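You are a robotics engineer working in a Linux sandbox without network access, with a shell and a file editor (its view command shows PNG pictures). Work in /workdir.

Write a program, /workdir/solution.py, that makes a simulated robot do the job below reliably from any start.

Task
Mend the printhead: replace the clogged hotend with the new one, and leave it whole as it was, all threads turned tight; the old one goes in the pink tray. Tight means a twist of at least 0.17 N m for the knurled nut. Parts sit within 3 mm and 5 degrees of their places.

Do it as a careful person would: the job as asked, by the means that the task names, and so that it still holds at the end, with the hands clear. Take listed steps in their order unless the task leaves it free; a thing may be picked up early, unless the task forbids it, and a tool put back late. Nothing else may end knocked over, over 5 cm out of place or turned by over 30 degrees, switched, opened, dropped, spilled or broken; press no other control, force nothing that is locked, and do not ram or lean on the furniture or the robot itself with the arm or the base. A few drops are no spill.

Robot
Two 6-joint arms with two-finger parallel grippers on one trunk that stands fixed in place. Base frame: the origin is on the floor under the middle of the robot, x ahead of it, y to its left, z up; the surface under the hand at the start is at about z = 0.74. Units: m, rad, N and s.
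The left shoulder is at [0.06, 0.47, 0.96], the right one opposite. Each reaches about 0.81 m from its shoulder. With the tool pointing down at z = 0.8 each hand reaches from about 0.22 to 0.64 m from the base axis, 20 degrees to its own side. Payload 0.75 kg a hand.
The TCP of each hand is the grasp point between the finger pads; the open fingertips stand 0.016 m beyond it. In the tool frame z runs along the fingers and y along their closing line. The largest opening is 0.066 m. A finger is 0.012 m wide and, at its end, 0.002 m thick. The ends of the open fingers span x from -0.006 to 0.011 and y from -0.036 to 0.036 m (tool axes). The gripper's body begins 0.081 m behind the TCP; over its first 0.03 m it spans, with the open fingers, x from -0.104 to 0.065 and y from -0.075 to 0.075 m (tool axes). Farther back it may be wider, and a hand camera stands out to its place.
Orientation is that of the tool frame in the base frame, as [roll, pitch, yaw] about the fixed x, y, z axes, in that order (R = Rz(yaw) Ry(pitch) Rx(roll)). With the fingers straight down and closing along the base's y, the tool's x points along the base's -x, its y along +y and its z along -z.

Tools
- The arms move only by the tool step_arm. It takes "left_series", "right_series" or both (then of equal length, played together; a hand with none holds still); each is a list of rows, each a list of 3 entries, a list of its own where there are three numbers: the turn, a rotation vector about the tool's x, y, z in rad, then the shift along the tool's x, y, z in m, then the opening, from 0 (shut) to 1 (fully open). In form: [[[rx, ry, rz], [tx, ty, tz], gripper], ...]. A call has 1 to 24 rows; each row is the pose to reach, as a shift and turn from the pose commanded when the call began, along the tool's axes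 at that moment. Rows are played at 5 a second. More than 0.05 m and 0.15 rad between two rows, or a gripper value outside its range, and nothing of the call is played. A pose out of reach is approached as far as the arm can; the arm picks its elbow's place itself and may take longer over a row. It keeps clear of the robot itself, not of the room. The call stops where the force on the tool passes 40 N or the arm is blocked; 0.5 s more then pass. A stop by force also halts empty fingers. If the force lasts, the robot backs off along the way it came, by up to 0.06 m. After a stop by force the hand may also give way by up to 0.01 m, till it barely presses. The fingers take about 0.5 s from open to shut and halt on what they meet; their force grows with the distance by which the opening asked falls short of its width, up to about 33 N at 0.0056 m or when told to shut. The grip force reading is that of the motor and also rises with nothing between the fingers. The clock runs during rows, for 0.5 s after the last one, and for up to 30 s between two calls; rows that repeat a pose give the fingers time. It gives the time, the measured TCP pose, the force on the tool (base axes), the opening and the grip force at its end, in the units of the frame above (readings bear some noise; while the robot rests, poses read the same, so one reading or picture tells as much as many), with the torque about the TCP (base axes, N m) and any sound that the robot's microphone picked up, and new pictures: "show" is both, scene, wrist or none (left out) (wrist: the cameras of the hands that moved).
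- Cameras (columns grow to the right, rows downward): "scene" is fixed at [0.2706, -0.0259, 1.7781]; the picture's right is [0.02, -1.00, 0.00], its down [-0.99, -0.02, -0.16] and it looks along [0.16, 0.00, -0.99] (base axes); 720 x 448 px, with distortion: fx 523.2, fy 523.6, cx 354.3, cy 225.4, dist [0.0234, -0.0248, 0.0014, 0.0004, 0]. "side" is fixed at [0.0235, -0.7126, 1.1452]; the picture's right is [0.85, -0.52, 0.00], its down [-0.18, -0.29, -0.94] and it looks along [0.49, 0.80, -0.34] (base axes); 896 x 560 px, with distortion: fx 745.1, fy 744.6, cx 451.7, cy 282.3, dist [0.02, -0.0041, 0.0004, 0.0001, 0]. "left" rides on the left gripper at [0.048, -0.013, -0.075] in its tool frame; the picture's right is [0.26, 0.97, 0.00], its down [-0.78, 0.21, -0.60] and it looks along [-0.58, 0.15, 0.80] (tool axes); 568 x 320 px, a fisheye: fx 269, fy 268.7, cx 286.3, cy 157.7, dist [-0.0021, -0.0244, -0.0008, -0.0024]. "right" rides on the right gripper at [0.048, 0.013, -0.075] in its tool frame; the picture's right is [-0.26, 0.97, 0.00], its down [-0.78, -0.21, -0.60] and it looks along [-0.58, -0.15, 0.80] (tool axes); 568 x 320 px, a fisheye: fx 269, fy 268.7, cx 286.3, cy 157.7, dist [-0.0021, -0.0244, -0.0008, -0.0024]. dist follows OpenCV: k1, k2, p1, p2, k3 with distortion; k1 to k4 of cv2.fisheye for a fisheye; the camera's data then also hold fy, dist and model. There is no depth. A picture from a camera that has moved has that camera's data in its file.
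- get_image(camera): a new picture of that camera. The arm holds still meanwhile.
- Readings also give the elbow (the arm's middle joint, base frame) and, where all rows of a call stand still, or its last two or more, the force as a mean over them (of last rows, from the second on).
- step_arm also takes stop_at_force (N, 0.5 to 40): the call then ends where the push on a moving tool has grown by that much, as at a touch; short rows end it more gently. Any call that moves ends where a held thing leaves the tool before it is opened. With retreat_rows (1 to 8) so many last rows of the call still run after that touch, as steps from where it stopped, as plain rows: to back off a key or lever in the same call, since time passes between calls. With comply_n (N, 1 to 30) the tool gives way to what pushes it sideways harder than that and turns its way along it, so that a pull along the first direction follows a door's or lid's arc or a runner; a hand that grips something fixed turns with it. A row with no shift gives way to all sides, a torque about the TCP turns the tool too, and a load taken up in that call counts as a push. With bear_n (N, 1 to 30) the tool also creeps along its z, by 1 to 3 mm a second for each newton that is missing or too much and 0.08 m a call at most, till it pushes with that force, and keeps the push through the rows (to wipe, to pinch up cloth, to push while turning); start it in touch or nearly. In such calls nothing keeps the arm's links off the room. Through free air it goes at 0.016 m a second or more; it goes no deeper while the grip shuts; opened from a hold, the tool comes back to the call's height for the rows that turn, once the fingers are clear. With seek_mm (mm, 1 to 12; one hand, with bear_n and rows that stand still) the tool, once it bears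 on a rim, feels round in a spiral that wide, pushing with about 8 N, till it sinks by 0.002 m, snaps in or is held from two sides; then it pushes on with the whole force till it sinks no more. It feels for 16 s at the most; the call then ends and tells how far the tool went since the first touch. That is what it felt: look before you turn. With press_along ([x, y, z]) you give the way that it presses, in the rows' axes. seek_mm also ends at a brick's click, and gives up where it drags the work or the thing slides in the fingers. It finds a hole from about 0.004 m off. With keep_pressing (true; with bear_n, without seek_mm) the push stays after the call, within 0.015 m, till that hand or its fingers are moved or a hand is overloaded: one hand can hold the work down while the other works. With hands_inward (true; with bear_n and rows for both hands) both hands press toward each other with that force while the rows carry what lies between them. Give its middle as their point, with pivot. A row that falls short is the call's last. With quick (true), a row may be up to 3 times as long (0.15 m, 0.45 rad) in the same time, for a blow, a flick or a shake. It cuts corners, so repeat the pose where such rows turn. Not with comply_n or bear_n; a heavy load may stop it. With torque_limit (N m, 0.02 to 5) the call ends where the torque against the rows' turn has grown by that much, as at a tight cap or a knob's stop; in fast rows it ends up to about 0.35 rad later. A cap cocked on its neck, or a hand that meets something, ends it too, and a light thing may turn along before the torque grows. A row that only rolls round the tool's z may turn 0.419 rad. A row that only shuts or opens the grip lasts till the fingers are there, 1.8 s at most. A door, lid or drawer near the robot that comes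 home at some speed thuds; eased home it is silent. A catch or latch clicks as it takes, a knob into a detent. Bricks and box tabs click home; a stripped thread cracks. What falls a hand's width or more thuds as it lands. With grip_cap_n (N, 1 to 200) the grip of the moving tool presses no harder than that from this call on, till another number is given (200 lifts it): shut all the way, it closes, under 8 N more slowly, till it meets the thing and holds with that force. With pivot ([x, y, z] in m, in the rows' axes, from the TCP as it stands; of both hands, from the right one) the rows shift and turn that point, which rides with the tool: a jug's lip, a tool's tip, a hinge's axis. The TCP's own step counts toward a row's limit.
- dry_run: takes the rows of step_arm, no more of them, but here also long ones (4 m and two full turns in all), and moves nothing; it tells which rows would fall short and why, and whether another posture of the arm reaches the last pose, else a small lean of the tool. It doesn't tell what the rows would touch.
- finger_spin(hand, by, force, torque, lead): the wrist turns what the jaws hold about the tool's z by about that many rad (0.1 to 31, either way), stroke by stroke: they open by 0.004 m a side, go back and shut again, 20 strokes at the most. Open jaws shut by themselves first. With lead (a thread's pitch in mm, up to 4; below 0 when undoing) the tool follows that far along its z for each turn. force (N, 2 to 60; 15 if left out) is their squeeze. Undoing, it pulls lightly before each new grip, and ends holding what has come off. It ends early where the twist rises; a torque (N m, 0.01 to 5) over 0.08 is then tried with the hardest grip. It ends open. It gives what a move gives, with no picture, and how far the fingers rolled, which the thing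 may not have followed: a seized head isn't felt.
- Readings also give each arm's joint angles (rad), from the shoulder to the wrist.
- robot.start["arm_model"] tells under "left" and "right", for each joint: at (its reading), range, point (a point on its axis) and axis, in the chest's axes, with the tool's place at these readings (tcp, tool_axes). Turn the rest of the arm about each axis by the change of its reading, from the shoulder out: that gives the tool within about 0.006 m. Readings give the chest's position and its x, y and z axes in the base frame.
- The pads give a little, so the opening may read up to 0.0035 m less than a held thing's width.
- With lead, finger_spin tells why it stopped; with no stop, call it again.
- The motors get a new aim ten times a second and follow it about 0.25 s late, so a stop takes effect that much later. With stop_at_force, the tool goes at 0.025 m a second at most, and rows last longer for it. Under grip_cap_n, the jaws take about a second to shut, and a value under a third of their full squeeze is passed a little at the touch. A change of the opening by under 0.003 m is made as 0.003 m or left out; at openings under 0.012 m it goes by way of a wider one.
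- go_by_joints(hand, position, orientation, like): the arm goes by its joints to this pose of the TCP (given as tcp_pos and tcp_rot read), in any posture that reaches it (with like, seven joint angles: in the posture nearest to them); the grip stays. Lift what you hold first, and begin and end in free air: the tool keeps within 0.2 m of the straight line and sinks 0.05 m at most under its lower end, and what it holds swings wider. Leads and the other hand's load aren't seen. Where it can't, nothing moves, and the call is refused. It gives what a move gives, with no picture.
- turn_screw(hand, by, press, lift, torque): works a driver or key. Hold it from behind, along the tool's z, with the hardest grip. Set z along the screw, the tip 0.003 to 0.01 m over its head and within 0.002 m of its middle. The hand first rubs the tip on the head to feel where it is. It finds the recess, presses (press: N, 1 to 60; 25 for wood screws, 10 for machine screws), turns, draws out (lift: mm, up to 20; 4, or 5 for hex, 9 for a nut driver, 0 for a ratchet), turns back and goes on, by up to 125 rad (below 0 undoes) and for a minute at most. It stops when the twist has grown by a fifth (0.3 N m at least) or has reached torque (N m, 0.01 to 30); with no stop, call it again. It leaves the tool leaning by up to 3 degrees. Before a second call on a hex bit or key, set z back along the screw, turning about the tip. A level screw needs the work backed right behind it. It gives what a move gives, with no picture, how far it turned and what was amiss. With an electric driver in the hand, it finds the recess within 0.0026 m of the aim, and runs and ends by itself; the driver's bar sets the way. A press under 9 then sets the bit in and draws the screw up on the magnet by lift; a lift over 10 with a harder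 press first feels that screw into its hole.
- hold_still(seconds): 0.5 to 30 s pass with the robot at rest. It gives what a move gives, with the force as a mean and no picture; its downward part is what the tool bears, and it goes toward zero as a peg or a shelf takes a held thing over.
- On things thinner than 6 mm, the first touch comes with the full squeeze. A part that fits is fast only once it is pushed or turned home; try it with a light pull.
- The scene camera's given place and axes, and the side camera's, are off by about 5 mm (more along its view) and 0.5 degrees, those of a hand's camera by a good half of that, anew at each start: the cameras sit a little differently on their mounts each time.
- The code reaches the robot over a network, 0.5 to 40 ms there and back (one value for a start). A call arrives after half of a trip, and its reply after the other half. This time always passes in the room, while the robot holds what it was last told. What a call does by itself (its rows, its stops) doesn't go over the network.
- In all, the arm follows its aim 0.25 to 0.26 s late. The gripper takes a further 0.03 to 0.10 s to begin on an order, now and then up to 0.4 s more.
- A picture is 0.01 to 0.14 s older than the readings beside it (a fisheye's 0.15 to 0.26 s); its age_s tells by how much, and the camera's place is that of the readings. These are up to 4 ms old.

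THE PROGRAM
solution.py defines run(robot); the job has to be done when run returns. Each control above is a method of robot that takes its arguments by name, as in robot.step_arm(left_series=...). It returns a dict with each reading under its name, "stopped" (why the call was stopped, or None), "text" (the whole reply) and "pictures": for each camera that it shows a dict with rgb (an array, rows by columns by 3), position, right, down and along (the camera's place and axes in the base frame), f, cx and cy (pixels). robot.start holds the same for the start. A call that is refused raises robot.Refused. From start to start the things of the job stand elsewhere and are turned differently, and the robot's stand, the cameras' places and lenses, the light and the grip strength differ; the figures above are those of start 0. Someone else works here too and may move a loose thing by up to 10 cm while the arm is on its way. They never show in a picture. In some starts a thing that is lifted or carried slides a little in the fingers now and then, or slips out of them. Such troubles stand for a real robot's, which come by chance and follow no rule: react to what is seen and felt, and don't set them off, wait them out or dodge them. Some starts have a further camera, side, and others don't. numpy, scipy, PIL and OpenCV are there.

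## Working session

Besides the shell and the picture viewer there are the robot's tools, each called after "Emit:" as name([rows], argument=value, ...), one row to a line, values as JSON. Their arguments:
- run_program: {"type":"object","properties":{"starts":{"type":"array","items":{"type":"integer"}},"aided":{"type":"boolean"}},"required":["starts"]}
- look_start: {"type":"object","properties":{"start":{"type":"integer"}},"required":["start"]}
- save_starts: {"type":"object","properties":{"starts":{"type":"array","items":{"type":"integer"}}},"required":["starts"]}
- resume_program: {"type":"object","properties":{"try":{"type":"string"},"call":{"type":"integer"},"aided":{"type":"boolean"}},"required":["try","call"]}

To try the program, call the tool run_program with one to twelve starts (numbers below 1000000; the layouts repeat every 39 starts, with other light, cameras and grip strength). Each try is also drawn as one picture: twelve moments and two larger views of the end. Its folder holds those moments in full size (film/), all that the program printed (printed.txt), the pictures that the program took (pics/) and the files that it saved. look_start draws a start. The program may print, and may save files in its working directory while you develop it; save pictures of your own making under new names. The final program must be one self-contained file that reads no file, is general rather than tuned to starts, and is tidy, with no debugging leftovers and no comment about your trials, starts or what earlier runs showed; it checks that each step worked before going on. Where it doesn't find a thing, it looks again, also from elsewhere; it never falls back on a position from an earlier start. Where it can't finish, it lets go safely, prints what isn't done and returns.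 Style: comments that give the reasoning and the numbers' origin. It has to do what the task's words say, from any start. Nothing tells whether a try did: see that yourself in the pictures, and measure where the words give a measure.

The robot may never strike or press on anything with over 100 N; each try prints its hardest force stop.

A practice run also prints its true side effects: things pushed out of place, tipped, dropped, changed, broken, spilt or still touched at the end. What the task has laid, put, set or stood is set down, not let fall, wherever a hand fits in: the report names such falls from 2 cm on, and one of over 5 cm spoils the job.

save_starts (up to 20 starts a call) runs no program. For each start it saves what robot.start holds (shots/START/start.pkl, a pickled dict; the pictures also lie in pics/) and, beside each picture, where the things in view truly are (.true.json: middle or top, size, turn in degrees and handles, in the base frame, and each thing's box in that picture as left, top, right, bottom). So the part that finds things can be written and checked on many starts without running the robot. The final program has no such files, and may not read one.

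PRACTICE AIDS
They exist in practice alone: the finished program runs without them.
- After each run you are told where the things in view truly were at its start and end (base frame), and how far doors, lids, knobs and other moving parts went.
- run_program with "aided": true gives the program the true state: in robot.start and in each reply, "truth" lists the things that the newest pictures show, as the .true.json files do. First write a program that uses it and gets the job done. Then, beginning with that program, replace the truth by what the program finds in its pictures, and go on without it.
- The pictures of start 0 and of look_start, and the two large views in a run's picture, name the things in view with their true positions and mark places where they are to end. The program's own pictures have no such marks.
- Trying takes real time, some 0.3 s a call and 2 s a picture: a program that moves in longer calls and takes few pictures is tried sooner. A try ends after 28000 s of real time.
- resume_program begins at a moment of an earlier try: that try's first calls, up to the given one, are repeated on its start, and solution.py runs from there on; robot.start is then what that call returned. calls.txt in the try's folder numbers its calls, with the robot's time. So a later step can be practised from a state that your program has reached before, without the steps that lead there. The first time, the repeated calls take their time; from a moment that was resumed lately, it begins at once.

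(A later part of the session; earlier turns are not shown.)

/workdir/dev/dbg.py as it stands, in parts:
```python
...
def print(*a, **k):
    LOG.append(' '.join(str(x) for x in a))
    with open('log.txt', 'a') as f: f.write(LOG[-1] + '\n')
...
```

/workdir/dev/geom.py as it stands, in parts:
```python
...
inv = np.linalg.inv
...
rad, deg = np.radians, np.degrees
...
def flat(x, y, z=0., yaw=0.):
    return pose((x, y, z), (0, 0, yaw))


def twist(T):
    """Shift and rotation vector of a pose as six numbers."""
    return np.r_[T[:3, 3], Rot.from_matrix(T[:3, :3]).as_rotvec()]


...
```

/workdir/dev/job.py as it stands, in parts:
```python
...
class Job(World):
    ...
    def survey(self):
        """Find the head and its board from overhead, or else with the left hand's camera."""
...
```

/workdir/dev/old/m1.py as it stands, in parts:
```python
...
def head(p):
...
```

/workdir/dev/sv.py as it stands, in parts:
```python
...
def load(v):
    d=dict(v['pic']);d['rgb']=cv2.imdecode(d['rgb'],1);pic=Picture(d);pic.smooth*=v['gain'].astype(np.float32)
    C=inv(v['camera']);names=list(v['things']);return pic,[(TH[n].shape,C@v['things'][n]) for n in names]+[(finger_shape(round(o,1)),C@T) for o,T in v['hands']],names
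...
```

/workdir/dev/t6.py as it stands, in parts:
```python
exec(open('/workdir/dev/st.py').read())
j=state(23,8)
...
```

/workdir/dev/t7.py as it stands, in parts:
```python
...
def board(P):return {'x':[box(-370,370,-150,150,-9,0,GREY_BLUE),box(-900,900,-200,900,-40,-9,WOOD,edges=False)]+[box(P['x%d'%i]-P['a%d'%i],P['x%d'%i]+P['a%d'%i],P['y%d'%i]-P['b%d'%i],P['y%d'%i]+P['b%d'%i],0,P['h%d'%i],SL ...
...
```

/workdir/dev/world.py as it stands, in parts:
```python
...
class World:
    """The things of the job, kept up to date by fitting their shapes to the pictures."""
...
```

```bash
cd /workdir/dev; sed -n 381,720p job.py
```

```text
        note('stance', angles, cost(angles))
        # Shut fingers hide half of the picture, so the looks are taken with open ones, from a little way off.
        self.travel(hand, stance(*angles, 40, 60), WIDEST)
        self.see(hand, self.duct)
        hand.go(stance(*angles, 22, 25), 40, step=15)
        self.see(hand, self.duct)
        hand.set_fingers(0)
        hand.go(stance(*angles, 6), step=10)
        hand.settle(stance(*angles, 5), 2.)
        hand.go(stance(*angles, -3), step=3, free=False)
        for force in (10, 20):
            hand.press(force)

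    def pull_cover(self):
        """The cover's snaps hold up to 25 N and the head weighs about 11 N, so the other hand holds that down."""
        hand, cover = self.left, self.cover
        self.travel(hand, self.view(hand, apply(self.head.T, (-200, 0, 0)), 190))
        self.take_bearings(self.right)
        # The left hand leans away from the right one.
        grip = hold((12, 0, 33.5), 180, 25)
        self.hold_head_down(cover.T @ grip)
        self.reach_for(hand, cover, holds=[grip])
        hand.take(cover, cover.width)
        before, hand.sounds = hand.T, []
        for force in range(4, 33, 3):
            if force == 16 and self.right.force[2] < 30:
                self.right.press(25)
            hand.press(-force)
            note('pull', force, hand.force, hand.T[2, 3] - before[2, 3], self.right.force)
            if hand.sounds or hand.T[2, 3] > before[2, 3] + 14:
                break
        hand.go(raised(before, 14), step=5, free=False)
        if not ({self.head, cover} <= set(self.look(hand, {cover: loose(2, .07)})) and self.off_seat(cover)[2] > 7):
            hand.go(before, step=5, free=False)
            raise Trouble('the cover does not come off')
        hand.go(raised(before, 30), step=8)
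        self.back_off(self.right)
        self.rest(self.right)

    def cover_on(self):
        """Unpressed, the cover rests about 3 mm above its seat: push harder till it is heard to snap."""
        hand, cover = self.left, self.cover
        if cover.lost:
            self.find(hand, cover)
        hand.sounds = []
        if cover.holder is self.head:
            self.reach_for(hand, cover)
            hand.take(cover, cover.width)
        else:
            self.insert(cover, 2.)
        for force in range(3, 31, 3):
            pushed = hand.push((0, 0, -force), (3.3, 0, TIP))
            self.snapped |= any('snap' in sound for sound in hand.sounds)
            note('press', force, hand.force, self.off_seat(cover))
            if not pushed or hand.force[2] > (20 if self.snapped else 35):
                break
        self.let_go_in_place(cover)
        if not self.snapped:
            raise Trouble('the cover has not snapped in')

    # ------------------------------------------------------------ the nuts

    def plan_work_place(self):
        """Where the head has to stand for the left hand to be upright over both nuts."""
        over = max(self.left.stretch(self.head.T @ nut.seat @ nut.holds[0]) for nut in self.nuts) - REACH
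        toward = unit((self.left.shoulder - self.head.T[:3, 3]) * (1, 1, 0))
        self.work_place = pose(toward * (over + 5 if over > 8 else 0)) @ self.head.T

    def slide_head(self, place):
        """Draw the head along the board by its bar, which sits on the studs."""
        hand, bar, head = self.left, self.bar, self.head
        for _ in range(3):
            if norm((place - head.T)[:2, 3]) < 8 and abs(yaw_of(inv(place) @ head.T)) < rad(6):
                return
            self.reach_for(hand, bar, [place @ bar.seat])
            hand.take(bar, bar.width, fixed=True)
            grip = inv(head.T) @ hand.T
            hand.go(place @ grip, step=4, free=False)
            # The arm trails under the head's friction: ask for as much again as is lacking.
            hand.go(pose(hand.miss(place @ grip)[:3] * (1, 1, 0)) @ place @ grip, step=3, free=False)
            hand.press(0)
            T = hand.T @ inv(grip)
            head.T = flat(*T[:2, 3], BOARD_TOP, yaw_of(T))
            hand.release(bar.gape)
            hand.go(raised(hand.T, 30), step=12)
            if head not in self.look(hand, {head: lying(3, .04)}):
                raise Trouble('the printhead is not where it was drawn')
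            note('slid', twist(inv(place) @ head.T))

    def height(self, nut):
        return nut.local[2, 3] - nut.seat[2, 3]

    def set_height(self, nut, height):
        nut.holder, nut.local = self.head, raised(nut.seat, np.clip(height, 0, THREAD))

    def regrip(self, nut, sense, measure):
        """Wind the open hand to where a stroke of this sense begins, and grip the nut; `measure` its height first."""
        hand = self.left
        hand.check(hand.roll(hand.q[5] - sense * STROKE / 2))
        if measure:
            seen = self.look(hand, {nut: np.array([.8, .8, 1.2, 0, 0, 0]), self.head: lying(2, .04)})
            note('nut', nut.local[:3, 3], 'head', twist(inv(self.first_place) @ self.head.T))
            if self.head not in seen or nut not in seen or not self.in_seat(nut):
                nut.lose()
                raise Trouble('the %s is not seen on its stud' % nut.name)
        T = nut.T @ nut.holds[0]
        T = T @ flat(0, 0, 0, yaw_of(inv(T) @ hand.T))
        if norm(hand.miss(T, (0, 0, TIP))[:3] * (1, 1, .6)) > 1.6:
            hand.settle(T, .9)
        hand.take(nut, nut.width, fixed=True)

    def loosen(self):
        """Break a nut loose. If the twist doesn't fall off, the light head turns along: press it down harder."""
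        hand = self.left
        for force in (4, 10, 16):
            hand.press(force)
            hand.check(hand.roll(-rad(24), rad(3)))
            note('loosen', force, hand.torque, deg(hand.lead()[5]), hand.force)
            if abs(hand.torque) < .22:
                return
            hand.check(hand.roll(rad(22), rad(3)))
        raise Trouble('a nut does not come loose')

    def unscrew(self, nut):
        """Stroke by stroke till the nut is seen to be at the thread's end; then one more, and lift it."""
        hand = self.left
        self.plan_work_place()
        self.slide_head(self.work_place)
        self.reach_for(hand, nut)
        for stroke in range(13):
            measure = stroke == 1 or self.height(nut) > THREAD - 1.2
            self.regrip(nut, -1, measure)
            last = self.height(nut) > THREAD - (.7 if stroke < 8 else 1.5)
            if stroke == 0:
                self.loosen()
            # A slight pull lets the hand rise with the nut.
            hand.press(-.5)
            hand.check(hand.roll(hand.q[5] - STROKE / 2))
            self.set_height(nut, self.height(nut) + RISE)
            if last:
                before = hand.T
                nut.hand_to(hand)
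                hand.go(raised(before, 6), step=3, free=False)
                seen = self.look(hand)
                note('lifted', self.off_seat(nut))
                if self.head in seen and self.off_seat(nut)[2] > THREAD + 2.5:
                    hand.go(raised(before, 16), step=5, free=False)
                    return
                hand.go(before, step=3, free=False)
                self.set_height(nut, THREAD - RISE)
            hand.press(0)
            hand.release(nut.gape)
        raise Trouble('the %s does not come off' % nut.name)

    def tighten(self, force):
        """A slow stroke, pressing the head down with a force. Tells whether the nut came tight.

        The twist is read from the motor, so it holds the joint's friction too, about 0.06 N m. The
        aim is 0.3 N m beyond that, well over the 0.17 that are asked.
        """
        hand = self.left
        while hand.q[5] > rad(5) - STROKE / 2:
            hand.press(force)
            if hand.roll(min(rad(69), hand.q[5] + STROKE / 2), rad(3), torque_limit=.1):
                self.friction += .2 * (hand.torque - self.friction)
                note('slow', deg(hand.q[5]), deg(hand.lead()[5]), hand.torque)
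                continue
            hand.check(True)
            note('stop', deg(hand.q[5]), hand.torque)
            hand.press(force)
            twists = [0.]
            while len(twists) < 13 and hand.q[5] > -rad(170):
                hand.check(hand.roll(rad(2)))
                twists.append(hand.torque - self.friction)
                note('tight', deg(hand.q[5]), deg(hand.lead()[5]), hand.torque, hand.force)
                if np.mean(twists[-2:]) > .3:
                    return True
                if len(twists) > 5 and np.mean(twists[-3:]) < .08:
                    break
            else:
                # The fingers slip, or the head turns along.
                return np.mean(twists[-4:]) > .24
        return False

    def screw_on(self, nut):
        hand = self.left
        if nut.lost:
            self.find(hand, nut)
        if nut.holder is self.head:
            self.reach_for(hand, nut)
        else:
            self.plan_work_place()
            self.slide_head(self.work_place)
            self.insert(nut, THREAD)
            hand.press(0)
            hand.release(nut.gape)
            self.set_height(nut, THREAD)
        slow = 0
        for stroke in range(12):
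            # A fast stroke can't be stopped in time, so it is made only well short of the seat.
            self.regrip(nut, 1, stroke in (0, 2) or self.height(nut) < 2.4)
            if self.height(nut) > 2:
                hand.press(3 if self.height(nut) > THREAD - 1.5 else .5)
                hand.check(hand.roll(STROKE))
            elif self.tighten(3 + 3 * min(slow, 4)):
                hand.press(0)
                hand.release(nut.gape)
                self.set_height(nut, 0)
                hand.go(raised(hand.T, 20), step=12)
                if nut not in self.look(hand, {nut: loose(1.2, .02), self.head: lying(2, .04)}) or not self.in_seat(nut) or self.height(nut) > 2:
                    raise Trouble('the %s is tight, but not down on the bar' % nut.name)
                return self.set_height(nut, 0)
            else:
                slow += 1
            self.set_height(nut, self.height(nut) - RISE)
            hand.press(0)
            hand.release(nut.gape)
        raise Trouble('the %s does not come tight' % nut.name)

    # ------------------------------------------------------------ the hotends

    def check_new(self):
        """See closely how the new hotend lies, and lay it flat while the board has room for that."""
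        self.take_bearings(self.left)
        for _ in range(4):
            self.find(self.left, self.new)
            if tilt_of(self.new.T) < rad(55):
                return
            self.tip_over(self.left, self.new)
        raise Trouble('the new hotend does not lie flat')

    def tray_places(self):
        toward = unit((self.right.shoulder - self.tray.T[:3, 3]) * (1, 1, 0))
        return [(pose(toward * shift) @ self.tray.T @ flat(0, 0, 4, rad(a)) @ flat(*-self.old.shape.centre[:2]), shift / 10)
                for shift in (0, 14) for a in range(0, 360, 30)]

    def old_to_tray(self):
        """The tray is beyond the left hand's reach: it lays the clogged hotend where the right one can take it."""
        left, right, old = self.left, self.right, self.old

        def stretch_at(T):
            return min(max(0, right.stretch(T @ grip) - REACH + 10) + rank // 2 for rank, grip in enumerate(old.holds))
        if old.lost:
            self.rest(left if old.T[1, 3] < 0 else right)
            self.find(right if old.T[1, 3] < 0 else left, old)
        if self.on_head(old) or stretch_at(old.T) > 25:
            self.rest(right)
            self.pick(left, old)
            self.look(left)
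            toward = right.shoulder - self.board.T[:3, 3]
            turns = np.arctan2(toward[1], toward[0]) - yaw_of(self.board.T) + rad([0, 90, 180, 270])
            self.put(left, self.best_place(left, [(T, lack + stretch_at(T)) for T, lack in self.free_places(old, turns)
                                                  if lack < 15 and left.stretch(T @ inv(old.local)) < REACH + 15]))
        self.rest(left)
        if self.tray.lost:
            self.find(right, self.tray)
        if not self.in_tray():
            self.pick(right, old, [T for T, _ in self.tray_places()[::2]])
            self.travel(right, self.view(right, self.tray.T[:3, 3], 100))
            self.see(right, self.tray)
            self.put(right, self.best_place(right, [(T, cost + abs(yaw_of(inv(old.T) @ T))) for T, cost in self.tray_places()]))
        if not self.in_tray():
            raise Trouble('the clogged hotend is not in the tray')
        self.rest(right)

    def in_tray(self):
        return (np.abs(apply(inv(self.tray.T) @ self.old.T, self.old.shape.corners)) < (58, 56, 32)).all()

    # ------------------------------------------------------------ the whole

    def finish(self):
        self.take_bearings(self.left)
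        self.rest(self.left)
        self.rest(self.right)

    def steps(self):
        return [('find the printhead', self.survey),
                ('find the new hotend', self.check_new),
                *[('take the %s off' % part.name, partial(self.take_off, part)) for part in (self.cover, self.duct, *self.nuts, self.bar)],
                ('lay the clogged hotend in the tray', self.old_to_tray),
                *[('put the %s in' % part.name, partial(self.put_on, part)) for part in (self.new, self.bar)],
                *[('tighten the %s' % nut.name, partial(self.screw_on, nut)) for nut in self.nuts],
                ('slide the head back to its place', lambda: self.slide_head(self.first_place)),
                ('put the fan duct on', partial(self.put_on, self.duct)),
                ('snap the cover on', self.cover_on),
                ('take the hands clear', self.finish)]

    def free_hands(self):
        """Leave a part that is on its guides there, set any other down, and get off the work."""
        for hand in (self.left, self.right):
            thing = hand.load
            if thing is not None:
                off = self.off_seat(thing)
                if thing.holder is self.head or (norm(off[:2]) < 4 and off[2] < thing.entry - 2):
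                    hand.press(0)
                    hand.release(thing.gape)
                    thing.lost = thing.holder is not self.head
            self.back_off(hand)
        for hand in (self.right, self.left):
            if hand.load is not None:
                self.park(hand)
            if hand is self.right:
                self.rest(hand)

    def attempt(self, step):
        """Do a step; after trouble, free the hands, take new bearings and go on from what is seen."""
        for again in range(5):
            try:
                if again and not self.board.lost:
                    self.free_hands()
                    self.take_bearings(self.left)
                return step()
            except (Trouble, self.left.robot.Refused) as error:
                trouble = error
                note('!!', trouble)
        raise trouble

    def give_up(self):
        for _ in range(3):
            with suppress(Trouble, self.left.robot.Refused):
                self.free_hands()
                return self.rest(self.left)

    friction, snapped = .06, False


def run(robot):
    job = Job(robot)
    steps = job.steps()
    for i, (_, step) in enumerate(steps):
        try:
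            job.attempt(step)
        except (Trouble, robot.Refused) as trouble:
            job.give_up()
            print('Stopped, because %s. Not done: %s.' % (trouble, '; '.join(what for what, _ in steps[i:])))
            return
    print('The printhead is mended.')
```

```bash
cd /workdir/dev; cat dbg.py lib.py sv.py st.py t2.py t3.py build util.py
```

```text
# ---- development wrapper
import pickle, traceback, sys, glob, time, zlib
np.set_printoptions(precision=1, suppress=True, linewidth=200)
class Rec:
    def __init__(s, robot):
        s.r = robot; s.start = robot.start; s.Refused = robot.Refused; s.n = 0; s.truth = None
    def __getattr__(s, name):
        if name.startswith('__'): raise AttributeError(name)
        def f(**k):
            d = getattr(s.r, name)(**k); s.n += 1
            if name == 'get_image': s.truth = d.get('truth'); s.pic = d['pictures']
            else: s.t = d['t']
            ex = [l for l in d['text'].split('\n') if not l.startswith(('left_', 'right_', 't:', 'chest', 'left joints', 'right joints', 'taken'))]
            if ex and name != 'get_image': print('   [%d]' % s.n, ' | '.join(ex))
            return d
        return f
ROB = None; VIEWS = []
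import builtins
LOG = []
def print(*a, **k):
    LOG.append(' '.join(str(x) for x in a))
    with open('log.txt', 'a') as f: f.write(LOG[-1] + '\n')
def note(*a):
    print('  %d' % ROB.n, *[('%.2f' % x if isinstance(x, (float, np.floating)) else x * ([1, 1, 1, 57.3, 57.3, 57.3] if len(x) == 6 else 1) if isinstance(x, np.ndarray) else x) for x in a])
_fit = World.fit
def fit(s, eye, pic, doubts, camera=True):
    f = _fit(s, eye, pic, doubts, camera); k = [1, 1, 1, 57.3, 57.3, 57.3]
    if camera:
        print('    %d %s' % (ROB.n, eye.name[0]), *['%s %.2f/%d%s' % (SHORT[t.name], sh, n, ' %s' % (x * k) if norm(x * k) > 1.5 else '') for t, sh, n, x in zip(doubts, f.share, f.count, f.steps) if n or doubts[t][0] not in (.7, 2, 1.5, 0)], '| cam %.1f %.1f w %.2f m %.0f' % (norm(f.steps[-1][:3]), 57.3 * norm(f.steps[-1][3:]), f.whole, f.merit))
    return f
SHORT = {'board': 'brd', 'tray': 'tray', 'printhead': 'head', 'new hotend': 'new', 'clogged hotend': 'old', 'cover': 'cov', 'fan duct': 'duct', 'clamp bar': 'bar', 'left nut': 'nL', 'right nut': 'nR'}
World.fit = fit
_pic = World.picture
def picture(s, eye):
    flush(s)
    pic = _pic(s, eye); s._last = (ROB.n, eye, ROB.pic[eye.name], eye.gain.copy(), eye.read.copy(), {t.name: t.T for t in s.placed()}, eye.camera)
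    return pic
def flush(s):
    l = s.__dict__.pop('_last', None)
    if l:
        n, eye, d, gain, read, before, cam0 = l; d = dict(d); d['rgb'] = cv2.imencode('.jpg', d['rgb'], [1, 93])[1]
        VIEWS.append(dict(n=n, eye=eye.name, pic=d, gain=gain, camera=eye.camera, things={t.name: t.T for t in s.placed()}, before=before, cam0=cam0,
                          hands=[(h.opening, h.T) for h in (s.left, s.right)], truth=ROB.truth, mount=eye.mount, cov=eye.cov, read=read, q=getattr(eye, 'q', None), holders={t.name: getattr(t.holder, 'name', None) for t in s.placed()}))
World.picture = picture
_rows = Arm.play_rows
def play_rows(s, rows, **k):
    flush(JOB); return _rows(s, rows, **k)
Arm.play_rows = play_rows
_settle = Hand.settle
def settle(s, T, within, at=(0, 0, TIP), **k):
    n = ROB.n; m = s.miss(T, at); _settle(s, T, within, at, **k)
    if ROB.n > n: note('settle', ROB.n - n, m, s.miss(T, at))
Hand.settle = settle
def freeze(job):
    ids = {id(o): k for k, o in [('L', job.left), ('R', job.right), ('O', job.overhead)] + [(t.name, t) for t in job.things]}
    ok = (np.ndarray, float, int, bool, type(None), dict, np.floating, np.bool_)
    fz = lambda o, keys=None: {k: ('ref', ids[id(v)]) if id(v) in ids else v for k, v in o.__dict__.items() if (id(v) in ids or isinstance(v, ok)) and (keys is None or k in keys) and k != '_last'}
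    return dict(job=fz(job), **{k: fz(o) for k, o in [('L', job.left), ('R', job.right), ('O', job.overhead)]}, **{t.name: fz(t, STATE) for t in job.things})
STATE = ('holder', 'local', 'lost')
def thaw(job, st):
    obj = dict(job=job, L=job.left, R=job.right, O=job.overhead, **{t.name: t for t in job.things})
    for k, d in st.items():
        for a, v in d.items(): setattr(obj[k], a, obj[v[1]] if isinstance(v, tuple) else v)
def compare(job):
    if not ROB.truth: return
    b = [t for t in ROB.truth if t['name'] == 'printhead']
    if not b: return
    H = flat(*np.array(b[0]['centre'][:2]) * 1e3, 749, rad(b[0]['yaw'])) @ flat(0, -5)
    items = ['%s %s %.0f/%.0f' % (t['name'], apply(inv(H), np.array(t['centre']) * 1e3), t['yaw'] - b[0]['yaw'], t['tilt']) for t in ROB.truth if 'centre' in t and t['name'] not in ('printhead', 'print head leaflet')]
    print('   truth', '; '.join(i for i in items if i not in SAID)); SAID.update(items)
SAID = set()
def run(robot):
    global ROB, JOB
    ROB = Rec(robot); first = 0
    if RESUME:
        ROB.n, first, st, ROB.start = pickle.load(open(glob.glob('/workdir/runs/%03d_*/state%02d.pkl' % RESUME)[0], 'rb'))
    JOB = job = Job(ROB)
    if RESUME: thaw(job, st)
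    start = {k: v for k, v in ROB.start.items()}
    try:
        if EXPERIMENT: return EXPERIMENT(job)
        for i, (what, step) in list(enumerate(job.steps()))[first:]:
            flush(job); pickle.dump((ROB.n, i, freeze(job), start), open('state%02d.pkl' % i, 'wb'))
            print('== %d call %d t %.0f cpu %.0f: %s' % (i, ROB.n, getattr(ROB, 't', 0) if 't' in ROB.__dict__ else 0, time.process_time(), what))
            (job.attempt(step) if hasattr(job, 'attempt') else step()); compare(job)
            if i == LAST: flush(job); pickle.dump((ROB.n, i + 1, freeze(job), start), open("state%02d.pkl" % (i + 1), "wb")); break
        print('== finished call %d t %.0f cpu %.0f' % (ROB.n, ROB.t, time.process_time()))
    except Exception:
        print(traceback.format_exc())
        if hasattr(job, 'give_up'): job.give_up()
    finally:
        flush(job); pickle.dump(VIEWS, open('views.pkl', 'wb')); builtins.print([l for l in LOG if l.startswith('== ')][-1], '|', LOG[-1][-200:] if not LOG[-1].startswith('==') else '', '| troubles', sum('!!' in l for l in LOG))
VERBOSE = True; RESUME = None; LAST = 99; EXPERIMENT = None
import sys;sys.argv[0]='x'
exec(open('/workdir/dev/sv.py').read())
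def restore(v,before=True):
    eye={'left':W.left,'right':W.right,'scene':W.overhead}[v['eye']]
    for t in W.things:t.holder=None;t.lost=True
    src=v['before' if before else 'things']
    for n,T in src.items():TH[n].local=T;TH[n].lost=False
    for h,(o,T) in zip((W.left,W.right),v['hands']):h.opening=o;h.read=T.copy();h.causes=h.causes*0
    eye.mount=v['mount'];eye.read=v['cam0' if before else 'camera']@inv(eye.mount);eye.causes=eye.causes*0
    for n,h in v['holders'].items():
        if h and TH[n].local is not None:TH[n].hand_to({'left':W.left,'right':W.right,'printhead':W.head}[h])
    pic=load(v)[0];return eye,pic
def zoom(run,n,name,size=300,draw_=True):
    v=min(views(run),key=lambda v:abs(v['n']-n));pic,scene,names=load(v);i=names.index(name)
    px=pic.project(apply(scene[i][1],scene[i][0].corners));c=(px.min(0)+px.max(0))/2;r=min(int(np.ptp(px,axis=0).max()/2*1.15),159)
    x,y=int(np.clip(c[0]-r,0,568-2*r)),int(np.clip(c[1]-r,0,320-2*r))
    return cv2.resize(draw(pic,scene,size/2/r,[i] if draw_ else [],(x,y,x+2*r,y+2*r)),(size,size))
# show views of a run: sv.py RUN "[calls]" scale cols [nodraw]
import sys,pickle,json,glob,time
note=lambda *a:None
for f in ('geom','track','models','arm','world'):exec(open('/workdir/dev/%s.py'%f).read())
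exec('def loadlog'+open('/workdir/dev/util.py').read().split('def loadlog')[1].split('from scipy.optimize')[0])
np.set_printoptions(precision=2,suppress=True,linewidth=200)
class Fake:
    def __init__(s,n):s.start=pickle.load(open('/workdir/shots/%d/start.pkl'%n,'rb'))
W=World(Fake(8));TH={t.name:t for t in W.things}
def views(r):return pickle.load(open(glob.glob('/workdir/runs/%03d_*/views.pkl'%r)[0],'rb'))
def load(v):
    d=dict(v['pic']);d['rgb']=cv2.imdecode(d['rgb'],1);pic=Picture(d);pic.smooth*=v['gain'].astype(np.float32)
    C=inv(v['camera']);names=list(v['things']);return pic,[(TH[n].shape,C@v['things'][n]) for n in names]+[(finger_shape(round(o,1)),C@T) for o,T in v['hands']],names
if __name__=='__main__' and sys.argv[0].endswith('sv.py'):
    V=views(int(sys.argv[1]));sel=eval(sys.argv[2]);s=float(sys.argv[3]);ims=[]
    for n in sel:
        v=min(V,key=lambda v:abs(v['n']-n));pic,scene,names=load(v)
        im=draw(pic,scene,s,[] if len(sys.argv)>5 else range(len(names)));im=cv2.resize(im,(int(568*s),int(320*s)));cv2.putText(im,'%d'%v['n'],(2,14),0,.5,(0,255,255),1);ims.append(im)
    sheet(ims,int(sys.argv[4]))
# load a saved state offline
import sys,pickle,glob
exec(open('/workdir/solution.py').read())
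import builtins;print=builtins.print
class Fk:
    def __init__(s,start):s.start=start;s.Refused=Exception;s.n=0
def state(run,step):
    global ROB,JOB
    n,i,st,start=pickle.load(open(glob.glob('/workdir/runs/%03d_*/state%02d.pkl'%(run,step))[0],'rb'))
    ROB=Fk(start);JOB=job=Job(ROB);thaw(job,st);return job
import sys,pickle,json,glob,time
for f in ('geom','track','arm','models','world'):
    if f=='arm':TIP=16.
    exec(open('/workdir/dev/%s.py'%f).read())
exec('def loadlog'+open('/workdir/dev/util.py').read().split('def loadlog')[1].split('from scipy.optimize')[0])
np.set_printoptions(precision=2,suppress=True,linewidth=200)
class Fake:
    def __init__(s,n):s.start=pickle.load(open('/workdir/shots/%d/start.pkl'%n,'rb'));s.true=json.load(open('/workdir/shots/%d/pics/000_scene.true.json'%n))['things']
    def get_image(s,camera):return s.start
exec(open('/workdir/dev/t2.py').read())
def e(T,H):return twist(inv(H)@T)[[0,1,5]]*[1,1,57.3]
np.set_printoptions(precision=0)
for s in range(int(sys.argv[1]),39,2):
    r=Fake(s);W=World(r);H=truehead(s);t1=time.time();eye=W.overhead
    pic=W.picture(eye);ok=W.search(eye,pic,W.head,np.array([450,100]),350)
    print(s,ok,e(W.head.T,H),end=' ')
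    W.board.T=W.head.T;pic=W.picture(eye);eye.cov[:]=np.diag([0,0,6,.003,.003,0])**2
    print(W.observe(eye,pic,W.board,lying(10,.03)),e(W.board.T,H),end=' ');eye.cov=np.diag([1,1,1,.001,.001,.001])**2
    print(W.observe(eye,pic,W.head,lying(8,.1)),e(W.head.T,W.board.T),end=' ')
    for th,nm,off in ((W.new,'new hotend',18),(W.tray,'scrap tray',0)):
        ok=W.search(eye,pic,th,W.board.T[:3,3],380)
        t=[t for t in r.true if t['name']==nm]
        T=W.board.T@inv(H)@flat(*(np.array(t[0]['centre'])*1e3),rad(t[0]['yaw']))@flat(0,off)
        if ok:
            f=W.fit(eye,pic,th,lying(1,.01));print('|',nm[:3],e(th.T,T),'%.2f'%f.share,f.count,end=' ')
        else:print('|',nm[:3],'--',end=' ')
    print('%.1f'%(time.time()-t1))
#!/bin/sh
# usage: dev/build ["python settings"]
cd /workdir; cat dev/geom.py dev/track.py dev/models.py dev/arm.py dev/world.py dev/job.py dev/dbg.py > solution.py; echo "$1" >> solution.py; python3 -m py_compile solution.py
import sys,pickle,json,glob,time
sys.path.insert(0,'/workdir/dev')
for f in ('geom','track'):exec(open('/workdir/dev/%s.py'%f).read())
np.set_printoptions(precision=2,suppress=True,linewidth=200)
def loadlog(r):return pickle.load(open(glob.glob('/workdir/runs/%03d_*/log.pkl'%r)[0],'rb'))
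def tcp(d,side='left'):
    T=pose(np.array(d[side+'_tcp_pos'])*1e3);T[:3,:3]=Rot.from_euler('xyz',d[side+'_tcp_rot']).as_matrix();return T
def truehead(s):
    for t in json.load(open('/workdir/shots/%d/pics/000_scene.true.json'%s))['things']:
        if t['name']=='print head kit board':return flat(t['centre'][0]*1e3,t['centre'][1]*1e3,749,rad(t['yaw']))
def draw(pic,scene,s=2,which=None,crop=None,all=False):
    im=cv2.resize(pic.rgb[:,:,::-1],None,fx=s,fy=s,interpolation=cv2.INTER_CUBIC)
    for i in (range(len(scene)) if which is None else which):
        if not len(scene[i][0].points):continue
        if all:
            X=apply(scene[i][1],scene[i][0].points);k=cast(scene,unit(X))[0]>norm(X,axis=1)-.5;px=pic.project(X[k]);w=np.ones(len(px));f=px
        else:
            e=Edges(pic,scene,i);px=pic.project(apply(scene[i][1],e.X));f,w=e.search(scene[i][1],2)
        for p,q,ww in zip(px,f,w):
            cv2.circle(im,tuple(np.round(((p+.5)*s-.5)*8).astype(int)),7,(0,255,0) if ww>.2 and norm(p-q)<1.2 else (255,0,255),-1,cv2.LINE_AA,3)
    if crop:im=im[int(crop[1]*s):int(crop[3]*s),int(crop[0]*s):int(crop[2]*s)]
    return im
def sheet(l,n,out='/workdir/v/a.png'):
    l=list(l)+[np.zeros_like(l[0])]*(-len(l)%n)
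    cv2.imwrite(out,np.vstack([np.hstack(l[i:i+n]) for i in range(0,len(l),n)]))
from scipy.optimize import least_squares
def bundle(build,P,free,views,reaches=(6,4,3,2),verbose=True,psig=3.):
    """build(P)->{name:solids}; views: list of dict(pic, poses={key:T}, items=[(name,key,offset or None)], extra=[(shape,T or key)])"""
    P=dict(P);P00=dict(P)
    for reach in reaches:
        sh={k:Shape(v,getattr(build,'spacing',{}).get(k,1.5)) for k,v in build(P).items()};dX={k:[] for k in sh}
        for f in free:
            Q=dict(P);Q[f]+=.05;b=build(Q)
            for k in sh:dX[k].append((Shape(b[k],counts=sh[k].counts).points-sh[k].points)/.05)
        dX={k:np.array(v).reshape(len(free),len(sh[k].points),3) for k,v in dX.items()}
        Hs=np.eye(len(free))/psig**2;g=np.array([P00[f]-P[f] for f in free])/psig**2;back=[];res=[]
        for v in views:
            pic=v['pic'];keys=list(v['poses']);nk=6*len(keys)
            scene=[(sh[n],v['poses'][k]) for n,k in v['items']]+[(s,v['poses'][T] if isinstance(T,str) else T) for s,T in v.get('extra',[])]
            Js=[];ms=[];ws=[]
            for i,(n,k) in enumerate(v['items']):
                T=scene[i][1];e=Edges(pic,scene,i,3000)
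                if not len(e.X):continue
                found,w=e.search(T,reach);X=apply(T,e.X);px=pic.project(X)
                sl=np.stack([np.sum((pic.project(X+.05*T[:3,j])-px)*e.across,1) for j in range(3)],1)/.05
                Jp=np.zeros((len(X),nk));o=6*keys.index(k);Jp[:,o:o+6]=np.hstack([sl,np.cross(e.X,sl)])
                Js.append(np.hstack([Jp,np.einsum('fnk,nk->nf',dX[n][:,e.k],sl)]));m=np.sum((found-px)*e.across,1);ms.append(m)
                ws.append(w/(1+(m/(reach*.45))**2)**2);res.append(m[w>.2])
            J=np.vstack(Js);m=np.concatenate(ms);w=np.concatenate(ws)
            A=J.T@(J*w[:,None]);b=J.T@(w*m);A[:nk,:nk]+=np.diag(np.tile([1/25]*3+[1/.05**2]*3,len(keys)))
            Ai=inv(A[:nk,:nk]);Hs+=A[nk:,nk:]-A[nk:,:nk]@Ai@A[:nk,nk:];g+=b[nk:]-A[nk:,:nk]@Ai@b[:nk];back.append((Ai,A[:nk,nk:],b[:nk],keys))
        dp=np.linalg.solve(Hs,g) if free else np.zeros(0)
        for f,x in zip(free,dp):P[f]+=x
        for v,(Ai,B,b,keys) in zip(views,back):
            x=Ai@(b-B@dp)
            for i,k in enumerate(keys):v['poses'][k]=v['poses'][k]@untwist(x[6*i:6*i+6])
        res=np.concatenate(res)
        if verbose:print('reach',reach,'n',len(res),'med',np.median(np.abs(res)))
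    if verbose and free:print(', '.join('%s=%.2f(%.2f)'%(f,P[f],s) for f,s in zip(free,np.sqrt(np.diag(inv(Hs))))))
    return P
```

```bash
cd /workdir; dev/build ""; cat > dev/t3.py <<'E'
import sys;exec(open('/workdir/dev/st.py').read())
import json
note=lambda *a:None
print0=print
def truth(s):return json.load(open('/workdir/shots/%d/pics/000_scene.true.json'%s))['things']
def truehead(s):
    for t in truth(s):
        if t['name']=='print head kit board':return flat(t['centre'][0]*1e3,t['centre'][1]*1e3,749,rad(t['yaw']))
class Fake:
    def __init__(s,n):s.start=pickle.load(open('/workdir/shots/%d/start.pkl'%n,'rb'));s.n=0;s.truth=None;s.pic=s.start['pictures']
    def get_image(s,camera):return s.start
def e(T,H):return twist(inv(H)@T)[[0,1,5]]*[1,1,57.3]
World.fit=_fit
if __name__=='__main__' and sys.argv[0].endswith('t3.py'):
  np.set_printoptions(precision=0)
  for s in eval(sys.argv[1]):
    ROB=Fake(s);JOB=W=Job(ROB);H=truehead(s);t1=time.time();W.rest=lambda h:None
    try:W.survey()
    except Exception as x:print(s,'fail',repr(x)[:80]);continue
    print(s,e(W.head.T,H),e(W.board.T,W.head.T),end=' ')
    for th,nm,off in ((W.new,'new hotend',18),(W.tray,'scrap tray',0)):
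        t=[t for t in truth(s) if t['name']==nm]
        if not t:print('| n/a',end=' ');continue
        T=W.board.T@inv(H)@flat(*(np.array(t[0]['centre'])*1e3),rad(t[0]['yaw']))@flat(0,off)
        print('|',nm[:3],'--' if th.lost else e(th.T,T),end=' ')
    print('%.1f'%(time.time()-t1))
E
(python3 dev/t3.py "range(0,39,2)" > /tmp/a.txt 2>&1 & python3 dev/t3.py "range(1,39,2)" > /tmp/b.txt 2>&1; wait); cat /tmp/a.txt /tmp/b.txt | sort -n
```

```text
0 [10.  7.  0.] [ 1. -0.  0.] | new [ 4.  8. 15.] | scr -- 9.6
1 [-1. -1.  1.] [1. 0. 0.] | new [  6.  -4. -15.] | scr [ -2.  -2. 180.] 10.6
2 [11. -1. -0.] [ 1. -1.  0.] | new -- | scr [ -1. -39.   1.] 10.2
3 [-8.  8. -0.] [-0.  0.  0.] | new [ 0. -1. -1.] | scr -- 10.0
4 [ -6. -10.  -0.] [ 0. -1.  0.] | new -- | scr -- 9.0
5 [-2.  1. -0.] [1. 1. 0.] | new [  7.  -0. -10.] | scr -- 10.8
6 [-1.  8. -1.] [-1. -1. -0.] | new [-3. -1.  3.] | scr -- 10.5
7 [ 6.  5. -0.] [-0. -1.  0.] | new [-0. -1. -2.] | scr [  8. -13.  64.] 10.3
8 [ 6. -7. -0.] [ 1. -1. -0.] | new [-2.  1.  2.] | scr [ -2.   3. 180.] 11.4
9 [-15.  -6.   1.] [-1. -1. -0.] | new [-3.  5.  6.] | scr -- 11.0
10 [ 1. -1.  0.] [ 1. -1.  0.] | new [  1. -62. 108.] | scr [  1. -27. -32.] 10.6
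11 [-6. -7. -0.] [-0.  0.  0.] | new [-8. -2. 10.] | scr [  0.   2. 180.] 10.7
12 [ 3. -1.  1.] [-1. -1.  0.] | new [-4.  2.  8.] | scr [ 21. -39. -38.] 10.1
13 [ 1. -1.  1.] [ 1. -1.  0.] | new [-8.  1. 11.] | scr -- 10.3
14 [-2. -3.  0.] [-0. -1.  0.] | new [-3.  2.  6.] | scr -- 10.0
15 [-2. -6. -0.] [-0.  0.  0.] | new [-7.  1. 12.] | scr -- 9.0
16 [ 2.  6. -0.] [ 0. -0.  0.] | new [  31.  -45. -109.] | scr [   2.  -65. -179.] 9.7
17 [-6. -6. -0.] [ 1. -0.  0.] | new [-4.  1.  7.] | scr -- 9.1
18 [0. 5. 0.] [-1. -0.  0.] | new [ 0. -0. -2.] | scr [  2. -11.  -0.] 9.4
19 [-8. -5. -0.] [-2. -1.  0.] | new -- | scr [  3.   4. 180.] 8.6
20 [-2. -6. -0.] [-0. -1.  0.] | new -- | scr [ 1.  3. -0.] 9.6
21 [-0.  1. -0.] [ 2. -0. -0.] | new [ 2.  4. -5.] | scr [-3.  1.  0.] 10.4
22 [-3.  4.  1.] [ 1. -1.  0.] | new [-5. -1. 15.] | scr [  9.  -6. 166.] 9.2
23 [ 1.  1. -0.] [ 1. -0.  0.] | new [-4. -1.  4.] | scr [-35.   2. -90.] 9.6
24 [-11.   0.   1.] [ 1. -0. -0.] | new [ -2. -68. 175.] | scr -- 9.8
25 [-5. -0. -1.] [ 0. -1.  0.] | new [ -2. -65. 179.] | scr -- 9.2
26 [  4. -10.  -0.] [ 1. -0.  0.] | new [ 1.  2. -5.] | scr [ -1.   3. 180.] 9.1
27 [-3. -1. -0.] [ 0. -1.  0.] | new [-3. -1.  4.] | scr [  3.   7. -90.] 8.8
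28 [-1. -2.  1.] [ 0. -0. -0.] | new [ -1. -67. 114.] | scr -- 8.7
29 [-4. -2.  0.] [ 0. -1.  0.] | new [  5.  -2. -15.] | scr -- 9.0
30 [-3. 12.  0.] [ 2. -0. -0.] | new [ 2. -3. -4.] | scr [-1. -1.  0.] 9.6
31 [-15.  -1.   0.] [-1. -1. -0.] | new -- | scr [  2.   6. -90.] 10.1
32 [ 1.  6. -0.] [ 1. -1.  0.] | new [  5.  -1. -10.] | scr [ -1. -36.   0.] 9.3
33 [-4. 15. -0.] [ 0. -0.  0.] | new [-2.  1.  5.] | scr -- 8.9
34 [-14.  -8.   1.] [-0. -1.  0.] | new [ 1.  1. -1.] | scr [  0.   2. 180.] 9.5
35 [-4.  5. -0.] [ 1. -1.  0.] | new [ 4. -1. -2.] | scr [  0.   3. 180.] 9.4
36 [-18.  -1.  -0.] [-1.  0.  0.] | new [-4. -1.  6.] | scr [ 0.  1. -0.] 9.5
37 [-10.  -3.  -0.] [-1. -1.  0.] | new [-0. -1.  1.] | scr -- 9.3
38 [-5.  0. -0.] [-1. -1. -0.] | new [ 3.  1. -4.] | scr [  5.   8. -90.] 8.4
```

Emit:
run_program(starts=[8], aided=true)

```text
start 8: the program ran to its end; ended at 418 s after 260 calls; force stops 8, the hardest at 52 N; side effects: head nut1 is still touched; picture: runs/026_start8/film.png
truly, at the start (base frame, m): printhead middle [0.423, 0.156, 0.781], turned -89.0 degrees; new hotend middle [0.329, 0.262, 0.757], turned -101.0 degrees; fan duct middle [0.375, 0.155, 0.801], turned -89.0 degrees; head cover middle [0.418, 0.156, 0.802], turned -89.0 degrees; clogged hotend middle [0.4, 0.156, 0.785], turned -89.0 degrees; pink tray top [0.343, -0.116, 0.753], turned -89.0 degrees; scrap tray middle [0.343, -0.116, 0.759], turned -89.0 degrees; print head kit board middle [0.418, 0.156, 0.748], turned -89.0 degrees; print head leaflet middle [0.731, 0.223, 0.873], turned -86.0 degrees
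truly, at the end (base frame, m): printhead middle [0.423, 0.157, 0.781], turned -89.0 degrees; new hotend middle [0.331, 0.262, 0.757], turned -102.0 degrees; clamp bar middle [0.418, 0.157, 0.798], turned -89.0 degrees; fan duct middle [0.3, 0.146, 0.757], turned -90.0 degrees; knurled nut middle [0.416, 0.276, 0.756], turned -43.0 degrees; knurled nut middle [0.358, 0.276, 0.768], turned -52.0 degrees; head cover middle [0.493, 0.335, 0.773], turned -89.0 degrees; clogged hotend middle [0.4, 0.156, 0.785], turned -89.0 degrees; pink tray top [0.343, -0.116, 0.753], turned -89.0 degrees; print head kit board middle [0.418, 0.156, 0.748], turned -89.0 degrees; print head leaflet middle [0.731, 0.223, 0.873], turned -86.0 degrees; scrap tray middle [0.343, -0.116, 0.759], turned -89.0 degrees
== 5 call 145 t 271 cpu 79: take the right nut off | ] stops so far: 8, the hardest at 52 N | stopped in row 4 (left hand): the force on the tool passed its limit at 40 N (the readings are from after the stop); the commanded pose is now the measured one | troubles 5
```

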